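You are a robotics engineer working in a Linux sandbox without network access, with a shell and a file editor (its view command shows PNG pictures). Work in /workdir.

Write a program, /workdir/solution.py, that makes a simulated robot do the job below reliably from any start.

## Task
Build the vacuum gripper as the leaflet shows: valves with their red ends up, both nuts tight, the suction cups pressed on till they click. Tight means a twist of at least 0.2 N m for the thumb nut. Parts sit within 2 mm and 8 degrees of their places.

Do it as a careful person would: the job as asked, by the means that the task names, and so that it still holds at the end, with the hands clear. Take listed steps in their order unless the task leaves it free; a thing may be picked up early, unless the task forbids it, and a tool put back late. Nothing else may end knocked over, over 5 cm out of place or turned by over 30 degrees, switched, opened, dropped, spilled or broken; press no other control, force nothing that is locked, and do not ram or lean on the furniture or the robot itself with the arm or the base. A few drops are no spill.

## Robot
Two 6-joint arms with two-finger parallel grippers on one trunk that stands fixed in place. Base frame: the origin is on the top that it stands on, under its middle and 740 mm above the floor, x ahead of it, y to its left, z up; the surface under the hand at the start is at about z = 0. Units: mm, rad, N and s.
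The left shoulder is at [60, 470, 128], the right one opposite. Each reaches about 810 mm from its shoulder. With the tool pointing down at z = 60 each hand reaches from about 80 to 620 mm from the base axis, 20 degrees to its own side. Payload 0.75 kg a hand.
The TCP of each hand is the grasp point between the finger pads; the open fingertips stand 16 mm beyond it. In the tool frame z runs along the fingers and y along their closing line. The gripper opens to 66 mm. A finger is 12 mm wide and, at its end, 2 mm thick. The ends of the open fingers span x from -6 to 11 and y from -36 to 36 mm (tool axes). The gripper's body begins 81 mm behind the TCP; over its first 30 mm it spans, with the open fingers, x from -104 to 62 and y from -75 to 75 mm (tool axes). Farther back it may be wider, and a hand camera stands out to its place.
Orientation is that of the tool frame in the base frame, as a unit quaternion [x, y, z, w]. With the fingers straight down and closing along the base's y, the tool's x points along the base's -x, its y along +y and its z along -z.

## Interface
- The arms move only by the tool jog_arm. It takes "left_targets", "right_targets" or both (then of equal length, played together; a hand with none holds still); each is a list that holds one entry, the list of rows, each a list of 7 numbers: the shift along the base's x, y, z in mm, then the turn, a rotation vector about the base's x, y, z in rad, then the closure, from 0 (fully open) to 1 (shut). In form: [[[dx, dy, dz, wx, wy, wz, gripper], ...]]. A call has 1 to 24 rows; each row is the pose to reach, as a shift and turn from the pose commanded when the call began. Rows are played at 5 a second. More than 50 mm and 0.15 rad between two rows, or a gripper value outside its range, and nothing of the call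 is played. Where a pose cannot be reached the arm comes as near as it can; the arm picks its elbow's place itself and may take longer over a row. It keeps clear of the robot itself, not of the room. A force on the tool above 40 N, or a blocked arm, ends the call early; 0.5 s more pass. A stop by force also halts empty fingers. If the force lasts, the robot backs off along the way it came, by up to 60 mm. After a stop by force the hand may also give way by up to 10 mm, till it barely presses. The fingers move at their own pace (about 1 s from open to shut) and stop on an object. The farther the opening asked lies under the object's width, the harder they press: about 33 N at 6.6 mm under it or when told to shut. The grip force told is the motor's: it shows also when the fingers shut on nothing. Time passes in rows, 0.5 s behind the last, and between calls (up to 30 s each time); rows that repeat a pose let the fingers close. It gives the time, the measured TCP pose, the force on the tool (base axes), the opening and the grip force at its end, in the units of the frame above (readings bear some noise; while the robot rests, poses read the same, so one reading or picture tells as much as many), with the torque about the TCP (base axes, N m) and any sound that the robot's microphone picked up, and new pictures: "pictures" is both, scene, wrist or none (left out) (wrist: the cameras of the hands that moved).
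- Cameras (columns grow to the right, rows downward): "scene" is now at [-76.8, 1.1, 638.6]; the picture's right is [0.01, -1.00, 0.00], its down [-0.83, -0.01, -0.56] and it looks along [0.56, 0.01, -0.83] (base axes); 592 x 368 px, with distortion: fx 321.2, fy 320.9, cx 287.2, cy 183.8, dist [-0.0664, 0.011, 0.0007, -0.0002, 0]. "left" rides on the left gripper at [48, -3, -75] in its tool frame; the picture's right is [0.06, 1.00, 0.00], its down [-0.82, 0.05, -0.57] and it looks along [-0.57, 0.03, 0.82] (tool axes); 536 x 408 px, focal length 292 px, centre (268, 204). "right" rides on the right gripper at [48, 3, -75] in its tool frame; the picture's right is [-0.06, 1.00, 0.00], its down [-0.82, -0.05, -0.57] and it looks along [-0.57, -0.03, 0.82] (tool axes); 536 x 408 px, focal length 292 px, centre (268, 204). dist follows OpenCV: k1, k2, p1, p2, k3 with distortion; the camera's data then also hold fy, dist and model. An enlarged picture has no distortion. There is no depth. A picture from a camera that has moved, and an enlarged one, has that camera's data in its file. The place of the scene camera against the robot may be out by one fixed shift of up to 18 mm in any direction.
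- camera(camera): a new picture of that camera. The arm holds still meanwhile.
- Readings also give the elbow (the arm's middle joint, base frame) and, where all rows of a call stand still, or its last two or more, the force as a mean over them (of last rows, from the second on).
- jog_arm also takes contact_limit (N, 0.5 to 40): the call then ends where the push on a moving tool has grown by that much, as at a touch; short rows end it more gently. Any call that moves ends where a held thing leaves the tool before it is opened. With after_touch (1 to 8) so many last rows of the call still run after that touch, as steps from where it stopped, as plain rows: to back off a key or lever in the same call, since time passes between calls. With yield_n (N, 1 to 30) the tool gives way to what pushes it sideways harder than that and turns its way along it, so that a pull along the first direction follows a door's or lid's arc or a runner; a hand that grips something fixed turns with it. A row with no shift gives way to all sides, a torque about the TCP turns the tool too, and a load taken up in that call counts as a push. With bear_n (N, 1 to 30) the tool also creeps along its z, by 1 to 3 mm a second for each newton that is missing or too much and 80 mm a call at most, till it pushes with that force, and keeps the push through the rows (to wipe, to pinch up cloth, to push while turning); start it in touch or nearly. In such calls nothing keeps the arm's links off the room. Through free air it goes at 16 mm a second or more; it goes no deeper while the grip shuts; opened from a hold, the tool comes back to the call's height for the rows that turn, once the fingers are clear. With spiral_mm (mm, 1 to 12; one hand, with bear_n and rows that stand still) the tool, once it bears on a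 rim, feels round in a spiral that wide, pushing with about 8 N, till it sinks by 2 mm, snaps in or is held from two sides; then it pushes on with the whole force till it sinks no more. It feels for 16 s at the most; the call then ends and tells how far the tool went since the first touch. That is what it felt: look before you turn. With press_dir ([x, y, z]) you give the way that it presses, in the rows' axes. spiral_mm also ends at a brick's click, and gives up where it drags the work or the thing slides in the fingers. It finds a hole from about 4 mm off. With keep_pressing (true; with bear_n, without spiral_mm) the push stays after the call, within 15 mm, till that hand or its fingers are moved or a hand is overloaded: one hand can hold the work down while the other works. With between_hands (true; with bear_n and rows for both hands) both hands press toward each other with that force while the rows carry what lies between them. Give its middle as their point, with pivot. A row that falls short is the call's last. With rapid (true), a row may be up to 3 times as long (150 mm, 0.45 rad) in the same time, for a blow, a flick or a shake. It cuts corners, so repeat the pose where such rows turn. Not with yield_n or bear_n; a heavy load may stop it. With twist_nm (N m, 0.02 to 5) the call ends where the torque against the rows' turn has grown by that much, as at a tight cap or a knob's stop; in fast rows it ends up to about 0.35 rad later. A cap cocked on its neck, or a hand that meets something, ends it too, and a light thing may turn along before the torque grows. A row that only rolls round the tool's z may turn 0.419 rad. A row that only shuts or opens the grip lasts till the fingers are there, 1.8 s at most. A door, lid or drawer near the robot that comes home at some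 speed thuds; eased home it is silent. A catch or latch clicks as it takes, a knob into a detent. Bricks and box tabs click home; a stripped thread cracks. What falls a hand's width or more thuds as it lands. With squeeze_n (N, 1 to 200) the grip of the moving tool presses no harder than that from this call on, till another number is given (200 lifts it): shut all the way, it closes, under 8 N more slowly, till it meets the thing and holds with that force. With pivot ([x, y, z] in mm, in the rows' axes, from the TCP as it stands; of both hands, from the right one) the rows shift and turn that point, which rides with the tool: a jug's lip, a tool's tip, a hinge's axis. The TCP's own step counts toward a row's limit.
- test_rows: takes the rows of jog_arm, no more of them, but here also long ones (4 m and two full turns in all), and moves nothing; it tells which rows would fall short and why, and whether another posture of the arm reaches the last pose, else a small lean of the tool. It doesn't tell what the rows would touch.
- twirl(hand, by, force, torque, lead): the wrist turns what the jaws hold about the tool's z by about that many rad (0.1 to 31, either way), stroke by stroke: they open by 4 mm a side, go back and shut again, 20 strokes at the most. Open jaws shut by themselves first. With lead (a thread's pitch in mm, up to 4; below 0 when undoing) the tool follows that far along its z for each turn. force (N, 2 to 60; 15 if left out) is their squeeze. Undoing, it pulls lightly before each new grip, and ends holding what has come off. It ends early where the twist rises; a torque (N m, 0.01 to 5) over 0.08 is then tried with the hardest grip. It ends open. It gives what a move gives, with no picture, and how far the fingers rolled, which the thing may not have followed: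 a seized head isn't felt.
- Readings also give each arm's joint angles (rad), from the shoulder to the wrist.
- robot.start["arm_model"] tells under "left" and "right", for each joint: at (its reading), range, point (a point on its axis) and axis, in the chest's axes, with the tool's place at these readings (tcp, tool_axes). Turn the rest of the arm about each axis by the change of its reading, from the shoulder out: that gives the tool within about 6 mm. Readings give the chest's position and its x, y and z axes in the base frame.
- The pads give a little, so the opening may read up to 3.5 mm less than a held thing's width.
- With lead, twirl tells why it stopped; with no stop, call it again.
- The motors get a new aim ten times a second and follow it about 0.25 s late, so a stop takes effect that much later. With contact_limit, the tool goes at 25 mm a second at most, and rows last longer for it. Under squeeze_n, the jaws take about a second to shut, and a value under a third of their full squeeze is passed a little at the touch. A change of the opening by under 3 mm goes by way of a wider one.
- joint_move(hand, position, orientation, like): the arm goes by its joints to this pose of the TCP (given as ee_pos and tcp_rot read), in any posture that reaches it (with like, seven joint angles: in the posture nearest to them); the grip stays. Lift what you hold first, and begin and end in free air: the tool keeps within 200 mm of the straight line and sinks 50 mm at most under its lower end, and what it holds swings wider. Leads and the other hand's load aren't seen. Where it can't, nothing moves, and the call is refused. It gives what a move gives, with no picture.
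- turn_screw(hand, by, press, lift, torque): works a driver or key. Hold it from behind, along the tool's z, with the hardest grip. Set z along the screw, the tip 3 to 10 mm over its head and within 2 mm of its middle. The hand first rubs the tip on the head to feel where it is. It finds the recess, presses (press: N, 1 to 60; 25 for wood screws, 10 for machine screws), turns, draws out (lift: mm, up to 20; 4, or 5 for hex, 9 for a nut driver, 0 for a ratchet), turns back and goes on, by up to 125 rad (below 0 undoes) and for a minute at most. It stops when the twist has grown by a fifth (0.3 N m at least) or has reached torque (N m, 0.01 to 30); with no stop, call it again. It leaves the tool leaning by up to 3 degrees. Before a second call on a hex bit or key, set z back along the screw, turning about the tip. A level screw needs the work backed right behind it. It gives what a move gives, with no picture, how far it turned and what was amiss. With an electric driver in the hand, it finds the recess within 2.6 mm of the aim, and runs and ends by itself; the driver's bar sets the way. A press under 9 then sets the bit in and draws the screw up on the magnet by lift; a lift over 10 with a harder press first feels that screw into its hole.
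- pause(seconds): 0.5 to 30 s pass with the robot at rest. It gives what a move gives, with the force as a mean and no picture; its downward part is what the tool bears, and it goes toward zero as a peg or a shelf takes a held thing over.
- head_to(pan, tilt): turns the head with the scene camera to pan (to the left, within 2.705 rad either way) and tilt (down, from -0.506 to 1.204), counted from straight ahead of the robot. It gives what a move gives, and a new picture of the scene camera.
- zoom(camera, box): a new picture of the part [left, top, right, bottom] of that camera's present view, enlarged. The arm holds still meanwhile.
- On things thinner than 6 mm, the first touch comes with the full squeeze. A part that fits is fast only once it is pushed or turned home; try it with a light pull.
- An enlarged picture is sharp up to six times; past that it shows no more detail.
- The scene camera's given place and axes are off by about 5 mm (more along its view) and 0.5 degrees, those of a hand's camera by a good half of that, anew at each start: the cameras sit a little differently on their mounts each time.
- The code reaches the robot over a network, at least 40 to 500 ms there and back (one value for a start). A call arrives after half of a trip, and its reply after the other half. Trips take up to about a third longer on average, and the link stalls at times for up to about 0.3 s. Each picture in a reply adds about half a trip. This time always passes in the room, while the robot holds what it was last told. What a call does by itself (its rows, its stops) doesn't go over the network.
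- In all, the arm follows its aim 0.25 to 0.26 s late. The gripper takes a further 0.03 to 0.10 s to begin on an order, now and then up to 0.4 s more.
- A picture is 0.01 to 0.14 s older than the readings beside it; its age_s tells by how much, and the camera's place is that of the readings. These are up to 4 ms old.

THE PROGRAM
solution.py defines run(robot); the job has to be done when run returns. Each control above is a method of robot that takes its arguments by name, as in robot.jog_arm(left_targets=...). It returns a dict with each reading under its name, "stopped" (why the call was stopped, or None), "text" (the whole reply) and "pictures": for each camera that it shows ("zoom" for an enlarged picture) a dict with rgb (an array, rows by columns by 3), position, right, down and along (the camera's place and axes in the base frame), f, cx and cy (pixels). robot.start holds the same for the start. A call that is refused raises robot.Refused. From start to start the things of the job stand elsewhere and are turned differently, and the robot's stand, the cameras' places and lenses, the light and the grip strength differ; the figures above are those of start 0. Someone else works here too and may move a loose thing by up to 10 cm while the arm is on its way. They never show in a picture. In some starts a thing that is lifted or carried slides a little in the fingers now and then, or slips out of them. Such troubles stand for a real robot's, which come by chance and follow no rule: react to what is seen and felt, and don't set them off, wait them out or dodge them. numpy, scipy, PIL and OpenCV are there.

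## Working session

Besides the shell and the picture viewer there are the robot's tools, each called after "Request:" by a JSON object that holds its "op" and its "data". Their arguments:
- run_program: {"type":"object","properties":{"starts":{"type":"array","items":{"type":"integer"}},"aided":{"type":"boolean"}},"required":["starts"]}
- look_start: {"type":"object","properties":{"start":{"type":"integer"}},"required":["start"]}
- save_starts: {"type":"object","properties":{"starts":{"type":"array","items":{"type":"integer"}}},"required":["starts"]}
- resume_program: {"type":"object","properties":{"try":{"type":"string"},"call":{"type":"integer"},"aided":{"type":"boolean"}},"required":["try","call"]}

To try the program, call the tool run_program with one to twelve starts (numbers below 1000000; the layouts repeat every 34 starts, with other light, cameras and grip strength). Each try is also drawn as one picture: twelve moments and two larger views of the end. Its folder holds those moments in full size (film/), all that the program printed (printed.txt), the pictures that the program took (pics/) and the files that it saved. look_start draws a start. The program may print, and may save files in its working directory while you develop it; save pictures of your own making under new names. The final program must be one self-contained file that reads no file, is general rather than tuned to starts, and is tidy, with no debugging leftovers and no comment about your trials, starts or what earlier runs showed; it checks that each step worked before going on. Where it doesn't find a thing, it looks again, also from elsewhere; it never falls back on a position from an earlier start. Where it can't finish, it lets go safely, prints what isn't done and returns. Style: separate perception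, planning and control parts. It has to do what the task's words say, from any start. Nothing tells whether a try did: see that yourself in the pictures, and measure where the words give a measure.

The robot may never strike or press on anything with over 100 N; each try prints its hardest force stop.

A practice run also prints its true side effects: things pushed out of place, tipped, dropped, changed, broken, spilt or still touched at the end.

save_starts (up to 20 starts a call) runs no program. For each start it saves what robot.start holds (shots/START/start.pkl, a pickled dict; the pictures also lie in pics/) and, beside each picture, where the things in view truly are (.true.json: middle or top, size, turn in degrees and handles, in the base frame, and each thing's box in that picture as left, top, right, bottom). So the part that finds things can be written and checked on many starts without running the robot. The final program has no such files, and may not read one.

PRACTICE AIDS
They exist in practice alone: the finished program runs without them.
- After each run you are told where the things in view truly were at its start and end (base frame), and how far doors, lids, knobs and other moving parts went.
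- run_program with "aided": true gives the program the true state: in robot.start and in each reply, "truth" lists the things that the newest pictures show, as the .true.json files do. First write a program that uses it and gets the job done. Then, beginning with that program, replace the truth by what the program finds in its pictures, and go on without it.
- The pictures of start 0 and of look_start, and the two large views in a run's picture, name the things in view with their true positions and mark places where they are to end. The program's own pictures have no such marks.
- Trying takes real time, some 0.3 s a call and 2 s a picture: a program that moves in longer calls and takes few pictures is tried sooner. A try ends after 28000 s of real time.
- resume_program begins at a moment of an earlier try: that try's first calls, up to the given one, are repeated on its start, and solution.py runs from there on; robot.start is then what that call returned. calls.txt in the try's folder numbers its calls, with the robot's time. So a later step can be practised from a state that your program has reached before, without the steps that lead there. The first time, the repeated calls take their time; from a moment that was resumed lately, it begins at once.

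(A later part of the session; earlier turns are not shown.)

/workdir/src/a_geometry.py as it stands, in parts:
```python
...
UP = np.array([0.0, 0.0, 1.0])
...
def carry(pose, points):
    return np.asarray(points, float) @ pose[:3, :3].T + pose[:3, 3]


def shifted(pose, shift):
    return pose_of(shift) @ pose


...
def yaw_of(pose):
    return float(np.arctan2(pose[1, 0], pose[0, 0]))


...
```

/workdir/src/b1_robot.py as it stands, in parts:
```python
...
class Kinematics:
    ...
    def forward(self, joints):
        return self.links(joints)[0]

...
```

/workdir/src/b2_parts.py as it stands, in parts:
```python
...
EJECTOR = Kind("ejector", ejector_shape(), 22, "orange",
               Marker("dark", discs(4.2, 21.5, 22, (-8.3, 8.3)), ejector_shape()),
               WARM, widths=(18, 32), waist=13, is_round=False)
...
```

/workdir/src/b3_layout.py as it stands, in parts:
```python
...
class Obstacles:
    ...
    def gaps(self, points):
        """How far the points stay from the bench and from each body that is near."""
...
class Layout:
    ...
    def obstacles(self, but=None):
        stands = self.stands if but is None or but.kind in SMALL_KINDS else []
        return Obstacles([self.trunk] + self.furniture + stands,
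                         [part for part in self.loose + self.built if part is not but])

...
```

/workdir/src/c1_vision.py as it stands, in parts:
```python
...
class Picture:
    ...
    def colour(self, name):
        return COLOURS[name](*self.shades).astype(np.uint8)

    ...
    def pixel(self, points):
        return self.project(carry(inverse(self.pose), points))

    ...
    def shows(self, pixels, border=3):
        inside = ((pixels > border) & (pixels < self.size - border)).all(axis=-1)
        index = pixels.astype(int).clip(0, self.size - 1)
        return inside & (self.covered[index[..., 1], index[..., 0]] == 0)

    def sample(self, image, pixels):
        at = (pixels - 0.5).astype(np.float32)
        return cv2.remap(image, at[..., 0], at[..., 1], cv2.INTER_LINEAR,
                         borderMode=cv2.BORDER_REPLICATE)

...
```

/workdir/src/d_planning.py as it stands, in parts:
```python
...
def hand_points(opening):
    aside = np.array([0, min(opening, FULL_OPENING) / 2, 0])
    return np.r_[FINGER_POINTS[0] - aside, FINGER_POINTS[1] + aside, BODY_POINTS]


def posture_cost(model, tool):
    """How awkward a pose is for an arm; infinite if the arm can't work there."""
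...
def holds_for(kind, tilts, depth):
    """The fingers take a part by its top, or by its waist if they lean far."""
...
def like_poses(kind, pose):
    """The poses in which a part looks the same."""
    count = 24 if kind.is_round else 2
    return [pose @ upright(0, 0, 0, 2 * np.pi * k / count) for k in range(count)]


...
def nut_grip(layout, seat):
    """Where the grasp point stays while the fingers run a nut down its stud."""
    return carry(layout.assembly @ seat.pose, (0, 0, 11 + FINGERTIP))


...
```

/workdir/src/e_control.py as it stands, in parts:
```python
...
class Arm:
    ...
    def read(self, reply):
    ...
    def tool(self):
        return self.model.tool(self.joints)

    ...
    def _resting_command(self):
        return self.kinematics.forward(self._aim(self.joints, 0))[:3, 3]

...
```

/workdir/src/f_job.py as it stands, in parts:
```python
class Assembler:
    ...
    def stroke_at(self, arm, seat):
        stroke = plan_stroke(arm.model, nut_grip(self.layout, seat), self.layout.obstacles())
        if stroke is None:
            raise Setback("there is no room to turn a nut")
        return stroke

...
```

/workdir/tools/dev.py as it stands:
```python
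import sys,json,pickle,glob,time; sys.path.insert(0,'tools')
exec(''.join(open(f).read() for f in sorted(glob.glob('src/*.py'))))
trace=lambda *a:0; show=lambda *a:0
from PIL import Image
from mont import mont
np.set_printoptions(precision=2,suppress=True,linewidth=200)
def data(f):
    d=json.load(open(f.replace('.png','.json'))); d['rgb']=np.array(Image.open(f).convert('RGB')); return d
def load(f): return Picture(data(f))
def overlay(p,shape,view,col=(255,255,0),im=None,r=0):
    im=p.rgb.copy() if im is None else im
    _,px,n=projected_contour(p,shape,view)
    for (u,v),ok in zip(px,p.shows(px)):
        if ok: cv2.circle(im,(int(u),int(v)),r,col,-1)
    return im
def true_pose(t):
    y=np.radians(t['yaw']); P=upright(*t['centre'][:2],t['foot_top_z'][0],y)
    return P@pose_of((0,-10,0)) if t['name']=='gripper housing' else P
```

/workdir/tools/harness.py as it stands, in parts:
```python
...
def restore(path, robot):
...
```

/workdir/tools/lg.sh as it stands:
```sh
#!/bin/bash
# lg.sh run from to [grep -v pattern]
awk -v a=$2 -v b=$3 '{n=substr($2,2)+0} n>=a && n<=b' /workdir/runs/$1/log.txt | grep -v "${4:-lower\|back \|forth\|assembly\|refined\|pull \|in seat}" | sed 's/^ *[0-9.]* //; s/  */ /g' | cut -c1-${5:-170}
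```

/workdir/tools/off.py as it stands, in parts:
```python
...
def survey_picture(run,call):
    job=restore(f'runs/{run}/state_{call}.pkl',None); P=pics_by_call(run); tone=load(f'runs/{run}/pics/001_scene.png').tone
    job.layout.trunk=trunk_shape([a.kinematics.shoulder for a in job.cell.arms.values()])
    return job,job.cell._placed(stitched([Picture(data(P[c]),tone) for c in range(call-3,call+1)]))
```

View /workdir/v/a.png

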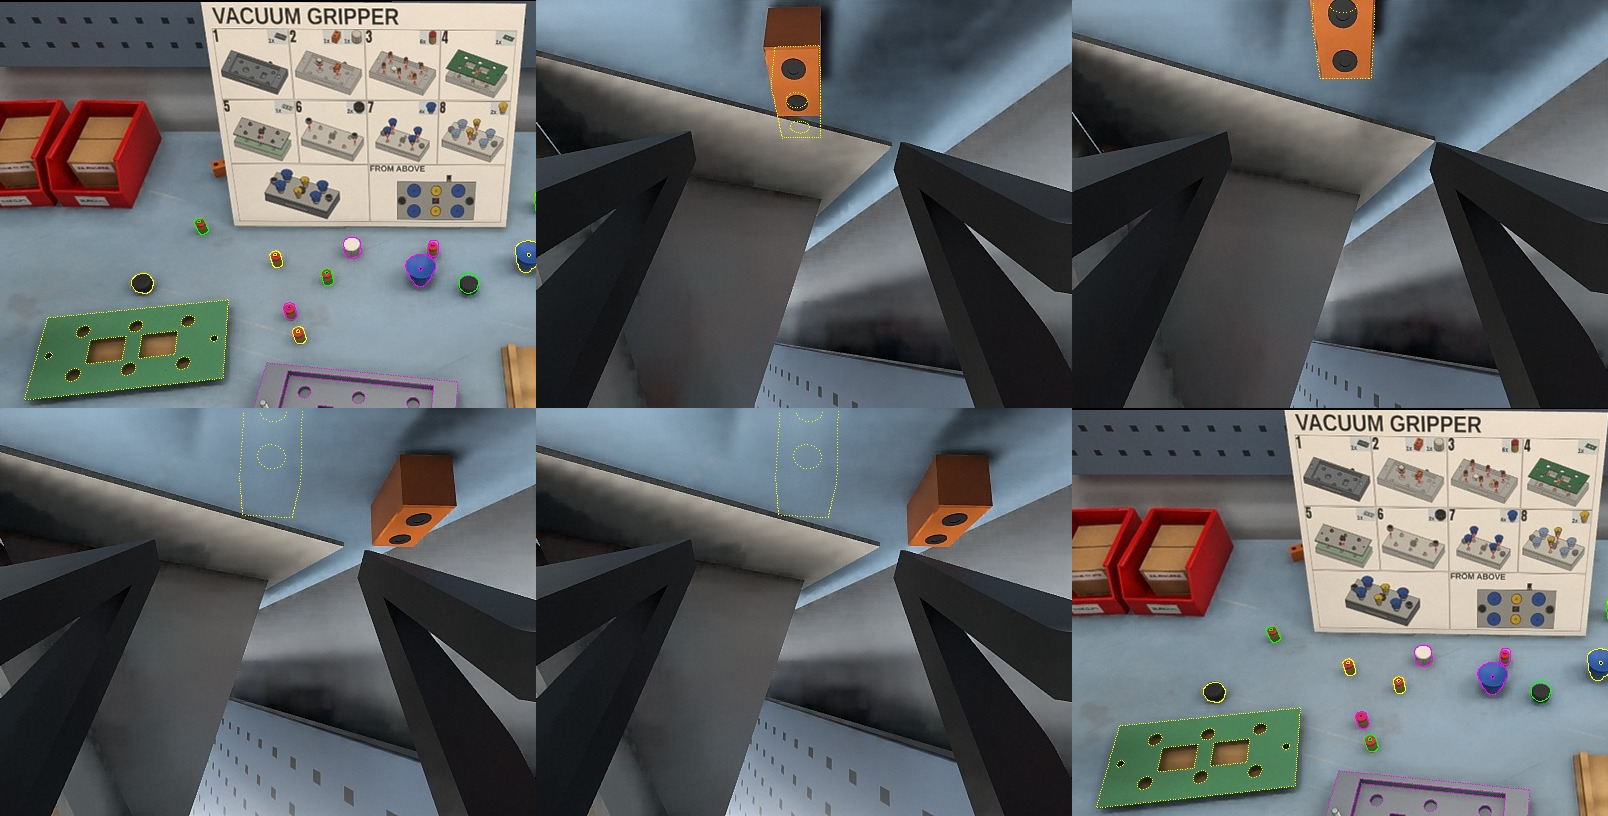

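```bash
cd /workdir && ls runs/026_start11/state_7* runs/026_start9/state_28*; cat > /tmp/t.py <<'E'
exec(open('/workdir/tools/off.py').read())
trace=lambda *a:0
seen=set()
for f in glob.glob('shots/*/**/*.true.json',recursive=True):
    t=json.load(open(f))
    for x in (t if isinstance(t,list) else t['things']):
        if 'leaflet' in x['name'] or 'bin' in x['name']:
            k=(x['name'],tuple(x['size']))
            if k not in seen: seen.add(k); print(f,x['name'],x['centre'],x['size'],x['yaw'])
job=restore('runs/026_start11/state_74.pkl',None); L=job.layout
for s in L.furniture: print(s.corners.min(0),s.corners.max(0))
part=[p for p in L.loose if p.kind is EJECTOR][0]; print(part.middle,part.rest,57*yaw_of(part.pose),part.score)
m=job.cell.models['left']; ob=L.obstacles(part)
for hold in holds_for(EJECTOR,np.radians([24,-24,32,-32,40,-40,50,-50,60,-60]),10):
    for s in like_poses(EJECTOR,part.pose):
        T=s@hold.tool; c=posture_cost(m,T); c2=posture_cost(m,shifted(T,30*UP))
        if c<np.inf: print(round(57*hold.tilt),hold.width,round(c,1),round(c2,1),np.sort(ob.gaps(carry(T,hand_points(hold.width+8))))[:3], T[:3,0])
E
python /tmp/t.py
```

```text
runs/026_start11/state_72.pkl
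runs/026_start11/state_74.pkl
runs/026_start11/state_79.pkl
runs/026_start9/state_286.pkl
[ 505.4  -171.57   -2.57] [604.03 250.89 289.92]
[ 680.05 -715.6     0.  ] [772.45 785.22 800.  ]
[550.95 428.9    0.  ] [723.89 662.72  75.  ]
[ 543.34 -551.31    0.  ] [ 714.22 -441.42   75.  ]
[691.46 301.17  11.  ] upright 29.845130209103033 0.7316764929480207
32 18 1.8 2.0 [-24.96  15.17  20.  ] [-0.42  0.73 -0.53]
32 32 1.8 2.0 [-23.77  -3.86  15.17] [-0.73 -0.42 -0.53]
32 18 1.8 2.0 [-36.9  -24.9   16.02] [ 0.42 -0.73  0.53]
32 32 1.8 2.0 [-7.47 -4.32 16.02] [0.73 0.42 0.53]
40 18 1.1 1.2 [-24.98   8.82  10.26] [-0.38  0.66 -0.64]
40 32 1.1 1.3 [-20.9   -3.53   6.14] [-0.66 -0.38 -0.64]
40 18 1.1 1.2 [-31.41 -24.88   9.82] [ 0.38 -0.66  0.64]
40 32 1.1 1.3 [-4.76 -3.1   7.14] [0.66 0.38 0.64]
50 18 0.7 0.7 [-23.05  -4.37   8.66] [-0.32  0.56 -0.77]
50 32 0.7 0.7 [-4.5  -3.34  6.41] [-0.56 -0.32 -0.77]
50 18 0.7 0.7 [-34.44 -21.49 -20.21] [ 0.32 -0.56  0.77]
50 32 0.7 0.7 [-23.74  -4.92  -2.51] [0.56 0.32 0.77]
60 18 0.9 0.9 [-19.76 -17.89   6.22] [-0.25  0.43 -0.87]
60 32 0.9 0.9 [-3.35 -1.8   4.47] [-0.43 -0.25 -0.87]
60 18 0.8 0.8 [-51.66 -37.3  -15.79] [ 0.25 -0.43  0.87]
60 32 0.8 0.8 [-53.41  -4.76  -2.49] [0.43 0.25 0.87]
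```

```bash
cd /workdir && cat > /tmp/t.py <<'E'
exec(open('/workdir/tools/off.py').read())
trace=lambda *a:0
ims=[]
for k in (2,4,5,6,9,10,11,12,13,14,15,16):
    job,p=survey_picture('026_start%d'%k,33); L=job.layout
    x,y=np.meshgrid(np.arange(450,900,2.),np.arange(-700,700,2.),indexing='ij')
    px=p.pixel(np.dstack([x,y,0*x])); b=p.sample(p.colour('bench'),px); ok=p.shows(px)
    f=L.furniture
    print(k,'leaflet foot %.0f'%f[0].corners[:,0].min(),'wall %.0f'%f[1].corners[:4,0].min(),'bins',[(int(s.corners[:,0].min()),int(s.corners[:,0].max())) for s in f[2:]],'bench to',[int(x[np.flatnonzero(b[:,j-10:j+10].mean(1)>.7).max(),0]) if (b[:,j-10:j+10].mean(1)>.7).any() else 0 for j in range(50,700,100)])
    if k in(2,11,6,13): ims.append(p.sample(p.rgb,px)[::-1,::-1])
cv2.imwrite('v/a.png',np.vstack([np.hstack(ims[:2]),np.hstack(ims[2:])])[...,::-1])
E
python /tmp/t.py
```

```text
2 leaflet foot 563 wall 752 bins [(593, 764), (595, 765)] bench to [592, 898, 554, 556, 632, 588, 0]
4 leaflet foot 539 wall 713 bins [(583, 758), (594, 762)] bench to [590, 780, 534, 540, 588, 582, 588]
5 leaflet foot 516 wall 703 bins [(544, 716), (544, 713)] bench to [542, 730, 510, 510, 510, 540, 540]
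6 leaflet foot 554 wall 720 bins [(588, 762), (591, 759)] bench to [584, 778, 564, 554, 772, 586, 592]Traceback (most recent call last):
  File "/tmp/t.py", line 5, in <module>
    job,p=survey_picture('026_start%d'%k,33); L=job.layout
          ~~~~~~~~~~~~~~^^^^^^^^^^^^^^^^^^^^
  File "<string>", line 27, in survey_picture
  File "<string>", line 65, in restore
FileNotFoundError: [Errno 2] No such file or directory: 'runs/026_start9/state_33.pkl'
```

View /workdir/v/a.png

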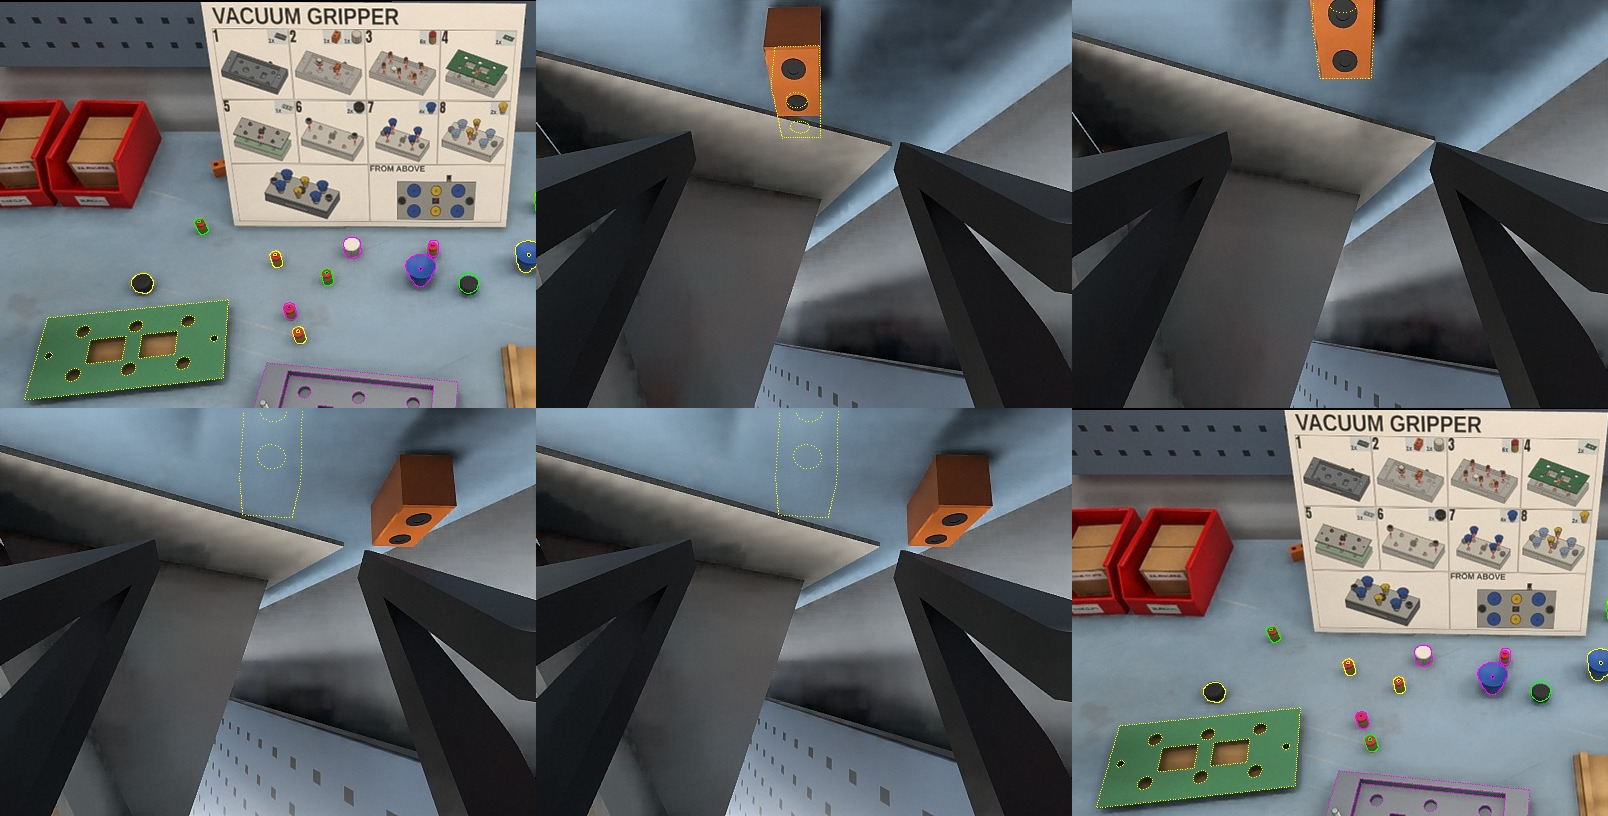

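```bash
cd /workdir && cat >> tools/off.py <<'E'
def first_call(run): return min(int(f.split('_')[-1][:-4]) for f in glob.glob(f'runs/{run}/state_*.pkl'))
E
sed -i "s/survey_picture('026_start%d'%k,33)/survey_picture('026_start%d'%k,first_call('026_start%d'%k))/" /tmp/t.py; python /tmp/t.py | tail -8
```

```text
9 leaflet foot 548 wall 723 bins [(589, 764), (587, 754)] bench to [584, 898, 552, 548, 622, 584, 594]
10 leaflet foot 570 wall 747 bins [(591, 760), (593, 762)] bench to [0, 830, 774, 570, 566, 898, 586]
11 leaflet foot 508 wall 688 bins [(550, 723), (543, 711)] bench to [0, 732, 694, 502, 506, 736, 546]
12 leaflet foot 557 wall 728 bins [(586, 759), (592, 762)] bench to [586, 776, 564, 556, 774, 584, 590]
13 leaflet foot 544 wall 727 bins [(595, 744), (575, 713)] bench to [570, 764, 542, 540, 778, 592, 490]
14 leaflet foot 557 wall 744 bins [(580, 752), (595, 766)] bench to [0, 778, 550, 552, 552, 766, 578]
15 leaflet foot 521 wall 708 bins [(540, 712), (533, 702)] bench to [528, 844, 516, 516, 672, 536, 0]
16 leaflet foot 555 wall 741 bins [(591, 758), (592, 754)] bench to [0, 778, 780, 550, 550, 778, 588]
```

View /workdir/v/a.png

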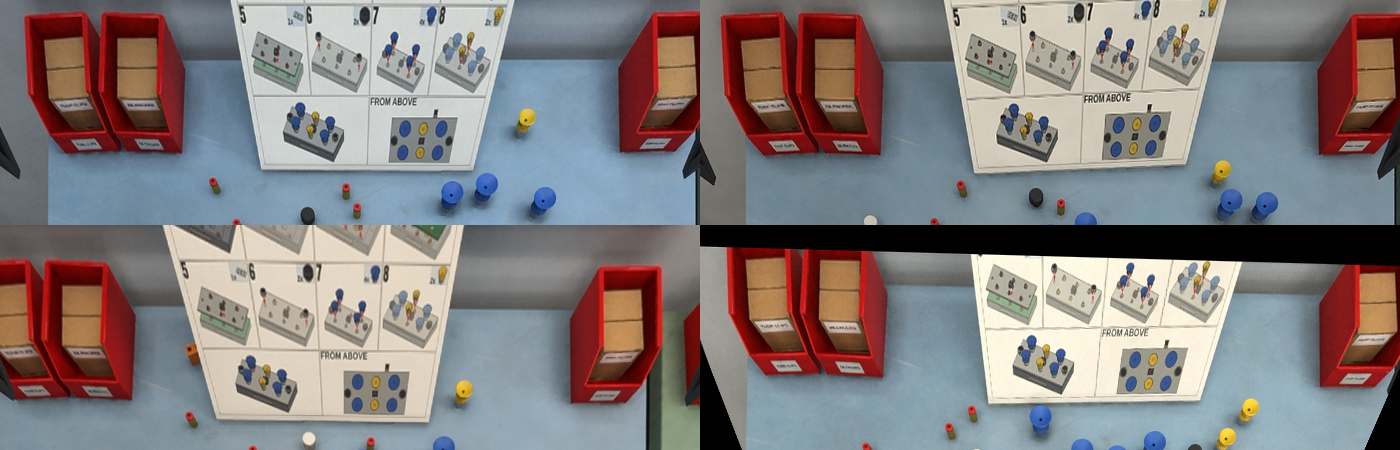

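```bash
cd /workdir && cat > /tmp/t.py <<'E'
exec(open('/workdir/tools/off.py').read())
job=restore('runs/026_start9/state_286.pkl',None); arm,seat=job.slack_nuts[0]
st=job.stroke_at(arm,seat); c=nut_grip(job.layout,seat)
print(st.first,st.last,arm.joints[5], arm._resting_command()+c-arm.tool[:3,3]-arm.command[:3,3], arm.slack, arm.command[:3,2], arm.kinematics.forward(arm.joints)[:3,2])
E
python /tmp/t.py; tools/lg.sh 026_start4 120 260 "lower\|in seat\|stand\|held\|gripp" 150 | head -22; echo; tools/lg.sh 026_start10 120 280 "lower\|in seat\|stand\|held\|gripp\|seated\|assembly" 150 | tail -32
```

```text
-0.40000000000000013 2.4 2.405 [  0.69  -2.16 -16.82] [-0.15 -1.   -1.    0.84  0.95 -1.  ] [-0.01  0.04 -1.  ] [-0.01 -0.01 -1.  ]
#121 DELIVER valve seat [265. -25. 6.] lean 0 tool 0 1
#123 assembly [0.25 0.88 0.57] -0.06 214 226
#134 seated True ('check val', [1.8, -2.9, 0.0], 0)
#134 FETCH valve left tilt 0 14.8 7.0 upright [456. 147. 11.] seat [68. 32.]
#137 refined [-0.29 0.56 0.16] 72 100
#137 seen [-1.92 -4.23 0.16 0.04 -0.03 0. ] upright 0.72
#142 DELIVER valve seat [129. -17. 6.] lean 0 tool 0 1
#144 assembly [ 0.54 -0.52 0.79] 0.11 97 100
#145 LOST valve [128.78 -20.2 56.25]
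#151 survey gas98 cup98 val85 val85 val83 thu79 thu77 lar98 lar97 lar92 lar90 sma79 sma76 0 4
#151 FETCH valve left tilt 0 14.8 7.0 upright [356. 248. 11.] seat [-68. -32.]
#153 refined [-0.6 0.35 0.04] 66 100
#153 seen [-2.44 -3.65 0.04 0.03 -0.01 -0.01] upright 0.66
#158 DELIVER valve seat [269. 40. 6.] lean 0 tool 0 1
#160 assembly [-0.56 -0.88 0.72] 0.16 162 186
#168 seated True ('check val', [3.0, -1.6, 0.0], 0)
#168 FETCH valve left tilt 24 14.8 7.0 upright [354. 118. 11.] seat [ 68. -32.]
#170 refined [-0.26 0.23 0.57] 95 100
#170 seen [-1.51 -2.99 0.57 0.01 -0.01 0. ] upright 0.95
#175 DELIVER valve seat [132. 45. 6.] lean 0 tool 24 1
#177 assembly [0.96 1.18 0.96] -0.14 123 134
#177 DELIVER valve seat [133. 46. 6.] lean 0 tool 31 2

#121 FETCH valve left tilt 0 14.8 7.0 upright [518. 274. 11.] seat [-68. -32.]
#123 refined [-0.28 -0.01 -0.46] 63 100
#123 seen [ 2.23 0.01 -0.46 0.02 -0.01 0.01] upright 0.63
#127 DELIVER valve seat [210. 141. 6.] lean 0 tool 0 1
#139 FETCH valve left tilt 0 14.8 7.0 upright [390. 232. 11.] seat [ 68. -32.]
#141 refined [-0.53 -0.06 -0.15] 71 100
#141 seen [-0.36 -0.4 -0.15 0.02 -0. -0. ] upright 0.71
#148 DELIVER valve seat [190. 6. 6.] lean 0 tool 0 1
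#160 FETCH valve left tilt 0 14.8 7.0 upright [440. 227. 11.] seat [ 0. -32.]
#162 refined [-0.2 0.15 -0.59] 68 100
#162 seen [-0.22 -1.44 -0.59 0.02 -0.02 0. ] upright 0.68
#170 DELIVER valve seat [200. 74. 6.] lean 0 tool 0 1
#199 refined [-3.44 0.58 -0.8 ] 6 87
#199 SETBACK a valve isn't where it was seen [('check valve', [448.0, 85.0, 8.0], 90)]
#204 survey gas98 cup98 val(lying)41 thu78 thu77 lar92 lar91 lar90 lar89 sma79 sma69 1 4
#206 refined [ 1.16 -0.04 -1.98] 86 87
#206 FETCH valve left tilt 90 22 7.0 lying [450. 84. 5.] seat [68. 32.]
#208 refined [-1.23 -1.11 -1.25] 83 86
#208 seen [-1.23 -1.11 -1.25 -0.06 -0.01 0.81] lying 0.97
#216 DELIVER valve bench [ 80. -78. 7.] lean 90 tool 0 1
#229 refined [-0.61 4.14 -3.02] 78 86
#229 FETCH valve left tilt 90 22 7.0 lying [ 89. -71. 4.] seat [68. 32.]
#232 refined [-1.15 1.77 0.18] 20 83
#232 refined [-1.15 1.77 0.18] 20 83
#232 SETBACK a valve isn't where it was seen [('check valve', [88.0, -72.0, 8.0], 90)]
#237 survey gas98 cup97 thu78 thu78 lar93 lar91 lar89 lar89 sma79 sma68 1 4
#271 refined [-0. 0. 0.] 0 87
#271 SETBACK a valve isn't where it was seen [('check valve', [88.0, -72.0, 8.0], 90)]
#276 survey gas98 cup97 thu77 thu76 lar93 lar91 lar90 lar89 sma79 sma69 1 4
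```

```bash
cd /workdir && ls && wc -l src/*.py
```

```text
__pycache__
build.sh
exp.py
lab.py
pics
runs
shots
solution.py
src
start0
tools
v
   216 src/a_geometry.py
   108 src/b1_robot.py
   154 src/b2_parts.py
   111 src/b3_layout.py
   193 src/c1_vision.py
   449 src/c2_finding.py
    88 src/c3_calibration.py
   353 src/d_planning.py
   397 src/e_control.py
   306 src/f_job.py
  2375 total
```

```bash
cd /workdir && cat src/f_job.py
```

```text
class Assembler:
    """Carries out the leaflet's steps, and picks up the thread again after a setback."""
    MOST_SETBACKS = 8       # for one seat
    MOST_ACTIONS = 45       # for one seat
    MOST_TRIES = 5          # to seat a part in one hold
    FULL_TWIST = 0.3        # N m on a nut, beyond the wrist's friction
    LEAST_TWIST = 0.22
    NUT_OPENING = NUT.widths[0] + 11

    def __init__(self, robot):
        self.robot = robot
        self.cell = Cell(robot)
        self.layout = self.cell.layout
        self.in_doubt = True        # whether the layout has to be surveyed anew
        self.slack_nuts = []        # the arm and the seat of each nut that isn't tight yet
        self.last_seen = None       # where a part was when it was last at hand

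    def run(self):
        progress, actions, setbacks = 0, 0, 0
        while self.undone() and actions < self.MOST_ACTIONS and setbacks < self.MOST_SETBACKS:
            try:
                self.act()
            except (Setback, self.robot.Refused) as trouble:
                print(f"Setback: {trouble}")
                trace("SETBACK", trouble, [(t["name"], t["centre"], t["tilt"]) for t in NOW["truth"] or [] if t["tilt"] > 10])
                self.in_doubt, setbacks = True, setbacks + 1
            actions += 1
            if len(self.layout.filled) > progress:
                progress, actions, setbacks = len(self.layout.filled), 0, 0
            checkpoint(self)
        self.leave()
        print("Not done: " + ", ".join(self.undone()) if self.undone() else "The gripper is built.")

    def undone(self):
        return (["tightening a nut"] * len(self.slack_nuts)
                + [seat.kind.name for seat in self.layout.open_seats()])

    def act(self):
        """Does the next thing that is due."""
        for arm in self.cell.arms.values():
            self.check_grip(arm)
        carrier = next((arm for arm in self.cell.arms.values() if arm.load), None)
        if self.in_doubt:
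            self.cell.survey()
            self.in_doubt = False
        elif carrier:
            self.deliver(carrier)
        elif self.slack_nuts:
            self.screw_down(*self.slack_nuts[0])
        else:
            self.fetch(self.layout.open_seats()[0].kind)

    def leave(self):
        """Puts down what is still in a hand, and takes the hands away."""
        for arm in self.cell.arms.values():
            for _ in range(4):
                try:
                    self.check_grip(arm)
                    if arm.load:
                        arm.load.may_seat = False
                        self.deliver(arm)
                    else:
                        self.cell.park(arm)
                except (Setback, self.robot.Refused) as trouble:
                    print(f"Setback: {trouble}")

    def check_grip(self, arm):
        """Notices a part that has left the fingers or shifted in them, and opens empty fingers."""
        load = arm.load
        if load and arm.opening < 2.5:
            print(f"Setback: a {load.part.kind.name} has slipped out of the {arm.name} hand")
            trace("LOST", load.part.kind.name, arm.tool[:3, 3])
            arm.load, self.last_seen, self.in_doubt = None, arm.tool[:3, 3], True
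        elif load and abs(arm.opening - load.opening) > 2.0:
            load.may_seat = False
        if arm.load is None and arm.closure == 1:
            arm.open_to(arm.opening + 12)

    # ---- taking a part

    def fetch(self, kind):
        """Goes for a part of a kind. If it isn't as it was last seen, that is only noted."""
        cell, layout = self.cell, self.layout
        parts = [part for part in layout.loose if part.kind is kind]
        if not parts:
            return cell.search(kind, layout.assembly[:3, 3] if self.last_seen is None
                               else self.last_seen)
        for part in parts:
            if part.is_astray and not part.seen_closely:
                self.last_seen = part.middle
                height = part.middle[2] + (65 if kind in SMALL_KINDS else 110)
                return cell.inspect(part, cell.view_of(part.middle, height))
        plan = plan_next_pickup(cell.models, layout, kind)
        arm, self.last_seen = cell.arms[plan.arm], plan.part.middle
        trace("FETCH", kind.name, plan.arm, "tilt %.0f" % np.degrees(plan.hold.tilt), plan.hold.width, plan.gap, plan.part.rest, plan.part.middle.round(), "seat", plan.seat.pose[:2, 3])
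        arm.set_opening(FULL_OPENING)
        cell.travel(arm, shifted(plan.source @ plan.hold.tool, HOVER * UP))
        part = cell.inspect(plan.part, arm.look())
        source = min(like_poses(kind, part.pose),
                     key=lambda pose: length(difference(pose, plan.source)[3:]))
        change = difference(source, plan.source)
        trace("   seen", change * [1, 1, 1, 57, 57, 57], part.rest, part.score)
        if length(change[:3]) < 8 and length(change[3:]) < 0.25:
            self.take(arm, part, source, plan)

    def take(self, arm, part, source, plan):
        kind, hold, goal = part.kind, plan.hold, source @ plan.hold.tool
        arm.set_opening(hold.width + 2 * plan.gap)
        arm.move(shifted(goal, 20 * UP))
        arm.settle(shifted(goal, 20 * UP), 1.5, 4.0)
        arm.move(goal, 8.0)
        arm.settle(goal, 1.0 if kind is NUT else 1.5, 1.2)
        x, _, z, _, turn, _ = difference(inverse(arm.tool) @ goal, np.eye(4))
        if arm.height_over(goal) > 4 or not arm.grip(kind.squeeze, hold.width):
            raise Setback(f"the fingers don't get hold of a {kind.name}")
        trace("   gripped", arm.opening, np.array([x, z, turn * 57]))
        self.layout.loose.remove(part)
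        held = pose_of((x, 0, z), (0, turn, 0)) @ inverse(hold.tool)
        arm.load = Load(Part(kind, source), plan.seat, goal, held, hold.width, arm.opening)
        if kind not in SMALL_KINDS:
            arm.rise(30, 8.0)
            self.cell.locate_assembly(self.cell.close_up(), self.layout.assembly[:3, 3])

    # ---- putting it in its place

    def deliver(self, arm):
        """Takes the part in a hand to its seat or, if the hold won't do for that, to the bench.
        If the pictures there call for more than a small correction, that is only noted."""
        cell, layout, load = self.cell, self.layout, arm.load
        kind = load.part.kind
        load.tries += 1
        load.may_seat &= load.tries <= self.MOST_TRIES
        to_seat, target = plan_placing(cell.models, arm.name, layout, load, arm.joints[5])
        seat = load.seat if to_seat else None
        planned = target @ inverse(load.held)
        trace("DELIVER", kind.name, "seat" if seat else "bench", target[:3, 3].round(), "lean %.0f" % np.degrees(lean_of(target)), "tool %.0f" % (180 - np.degrees(lean_of(planned))), load.tries)
        cell.travel(arm, shifted(planned, (seat.entry + 13 if seat else 25) * UP))
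        picture = arm.look()
        held = find_held(picture, kind, arm.tool, load.held)
        load.held = load.held if held is None else held
        if arm.opening < 2.5:
            return
        if seat and kind in SMALL_KINDS:
            picture.cover(kind.shape, arm.tool @ load.held, 4)
            target = shifted(target, cell.locate_assembly(picture, target[:3, 3]))
        goal = target @ inverse(load.held)
        change = difference(goal, planned)
        if load.tries < 2 * self.MOST_TRIES and (length(change[:3]) > 5 or length(change[3:]) > 0.07):
            return
        if seat is None:
            self.put_down(arm, goal, target)
        elif kind is NUT:
            self.start_nut(arm, goal, seat)
        elif kind in (LARGE_CUP, SMALL_CUP):
            self.press_on(arm, goal, seat)
        elif kind in SMALL_KINDS:
            self.insert(arm, goal, seat)
        else:
            self.lay_on(arm, target, seat)

    def let_go(self, arm):
        load, arm.load = arm.load, None
        self.last_seen = arm.tool[:3, 3]
        arm.open_to(max(load.width, arm.opening) + 2 * RELEASE_GAP)
        arm.rise(HOVER)

    def put_down(self, arm, goal, target):
        kind = arm.load.part.kind
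        arm.settle(shifted(goal, 12 * UP), 2.0, 3.0)
        if arm.lower(goal, 0.0, 5.0) > 7 and arm.load.tries < 2 * self.MOST_TRIES:
            raise Setback(f"a {kind.name} meets something before it is down")
        self.let_go(arm)
        self.layout.loose.append(Part(kind, target))

    def insert(self, arm, goal, seat):
        """Lowers a cartridge or a valve into its pocket."""
        arm.settle(shifted(goal, (seat.entry + 4) * UP))
        if arm.lower(goal, 0.8, 10.0, 4.0) < seat.entry / 2:
            self.let_go(arm)
            self.confirm(arm, seat)

    def press_on(self, arm, goal, seat):
        """Presses a cup onto its nipple until it clicks."""
        arm.settle(shifted(goal, (seat.entry + 4) * UP))
        arm.lower(goal, -5.0, 18.0)
        if arm.clicked:
            self.let_go(arm)
            self.confirm(arm, seat)

    def lay_on(self, arm, target, seat):
        """Lays the gasket or the plate over the studs, by the scene camera."""
        load = arm.load
        for _ in range(2):
            arm.settle(shifted(target @ inverse(load.held), (seat.entry + 5) * UP))
            pose = find_layer(self.cell.close_up(), seat.kind, arm.tool @ load.held)
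            if pose is None:
                return
            load.held = inverse(arm.tool) @ pose
        goal = target @ inverse(load.held)
        arm.settle(shifted(goal, (seat.entry + 4) * UP))
        if arm.lower(goal, 0.8, 7.0, 4.0) < seat.entry / 2:
            self.let_go(arm)
            self.confirm(arm, seat)

    def confirm(self, arm, seat):
        """Counts a seat as filled once a picture shows its part in it."""
        pose = self.layout.assembly @ seat.pose
        if seat.kind in SMALL_KINDS:
            seated = shows_seated(arm.look(), seat, self.layout) or shows_seated(
                self.cell.view_of(pose[:3, 3], pose[2, 3] + 90), seat, self.layout)
        else:
            seated = shows_seated(self.cell.close_up(), seat, self.layout)
        trace("   seated", seated, truth_near(Part(seat.kind, pose)))
        if not seated:
            raise Setback(f"a {seat.kind.name} isn't in its place")
        self.layout.filled.append(seat)
        self.in_doubt = seat.kind is PLATE      # the stands are in view now

    # ---- the nuts

    def stroke_at(self, arm, seat):
        stroke = plan_stroke(arm.model, nut_grip(self.layout, seat), self.layout.obstacles())
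        if stroke is None:
            raise Setback("there is no room to turn a nut")
        return stroke

    def start_nut(self, arm, goal, seat):
        """Sets a nut on its stud and gives it its first turn under a light push. It is let go
        only if its thread has caught. Each further try aims a little to another side."""
        stroke, load = self.stroke_at(arm, seat), arm.load
        aside = 1.5 * about_z(2.4 * load.misses)[:, 0] * (load.misses > 1)
        goal = shifted(goal, aside)
        arm.settle(shifted(goal, (seat.entry + 4) * UP))
        height = arm.lower(goal, seat.entry - 5, 4.0, 2.0)
        trace("   nut set", difference(arm.tool, goal)[:3], arm.reply[arm.name + "_ft_force"], stroke.first, stroke.last)
        arm.roll(stroke.last - arm.joints[5], goal[:3, 3] + (height - 2.5) * UP)
        load.misses += 1
        if arm.is_held_down():
            arm.load = None
            self.slack_nuts.append((arm, seat))
            arm.open_to(self.NUT_OPENING)

    def screw_down(self, arm, seat):
        """Runs a nut down in fast strokes with a light grip, then pulls it tight."""
        if length(arm.tool[:3, 3] - nut_grip(self.layout, seat)) > 12:
            arm.set_opening(self.NUT_OPENING)
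            self.cell.travel(arm, shifted(self.stroke_at(arm, seat).tool, HOVER * UP))
            self.cell.locate_assembly(arm.look(), nut_grip(self.layout, seat))
            arm.settle(self.stroke_at(arm, seat).tool, 1.5)
        stroke, centre = self.stroke_at(arm, seat), nut_grip(self.layout, seat)
        friction, turned = [0.05], 0.0
        while turned < 65:
            arm.roll(stroke.first - arm.joints[5], centre)
            trace("   back", arm.tool[:3, 3] - centre, "lean %.1f" % (180 - np.degrees(lean_of(arm.tool))))
            if not arm.grip(15, NUT.widths[0]):
                break
            stopped = arm.roll(stroke.last - arm.joints[5], centre - 2 * UP, twist_nm=0.12)
            turned += arm.joints[5] - stroke.first
            twist = arm.twist
            trace("   forth", arm.tool[:3, 3] - centre, "lean %.1f" % (180 - np.degrees(lean_of(arm.tool))), "turned %.1f twist %.2f" % (turned, twist), arm.reply[arm.name + "_ft_force"], arm.opening)
            arm.open_to(self.NUT_OPENING)
            if not stopped and twist < np.median(friction) + 0.12:
                friction.append(twist)
            elif self.pull_tight(arm, seat, float(np.median(friction))):
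                self.slack_nuts.pop(0)
                arm.rise(HOVER)
                return self.confirm(arm, seat)
            else:
                turned += 2.0
        self.slack_nuts.pop(0)
        raise Setback("a nut hasn't gone down its stud")

    def pull_tight(self, arm, seat, friction):
        """Tells whether a nut has become tight. Where the fingers slip before it has its full
        twist, they take it anew, and in the end a smaller margin will do."""
        best = 0.0
        for _ in range(3):
            best = max(best, self.pull(arm, seat, friction))
            if not 0.1 < best < self.FULL_TWIST:
                break
        return best > self.LEAST_TWIST

    def pull(self, arm, seat, friction):
        """Turns a nut in small steps with the hardest grip. Gives the twist that it has borne."""
        stroke = self.stroke_at(arm, seat)
        start = max(stroke.first, min(arm.joints[5], stroke.last - 1.6))
        arm.settle(stroke.tool @ upright(0, 0, 0, start - stroke.first)
                   @ pose_of((-PAD_MIDDLE / 2, 0, 0)), 1.0)
        arm.grip(200, NUT.widths[0])
        twists, borne = [0.0], [0.0]
        while (max(borne) < self.FULL_TWIST and np.argmax(borne) > len(borne) - 9
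               and arm.joints[5] < stroke.last):
            if arm.jog([np.r_[0, 0, 0, 0.07 * arm.command[:3, 2]]]):
                break
            twists.append(arm.twist - friction)
            borne.append(min(twists[-2:]))
            trace("      pull", arm.tool[:3, 3] - nut_grip(self.layout, seat), "%.3f" % arm.joints[5], arm.twist, arm.opening, arm.reply[arm.name + "_ft_force"])
        trace("   tighten", np.array(twists), friction)
        arm.open_to(self.NUT_OPENING)
        return max(borne)


def run(robot):
    Assembler(robot).run()
```

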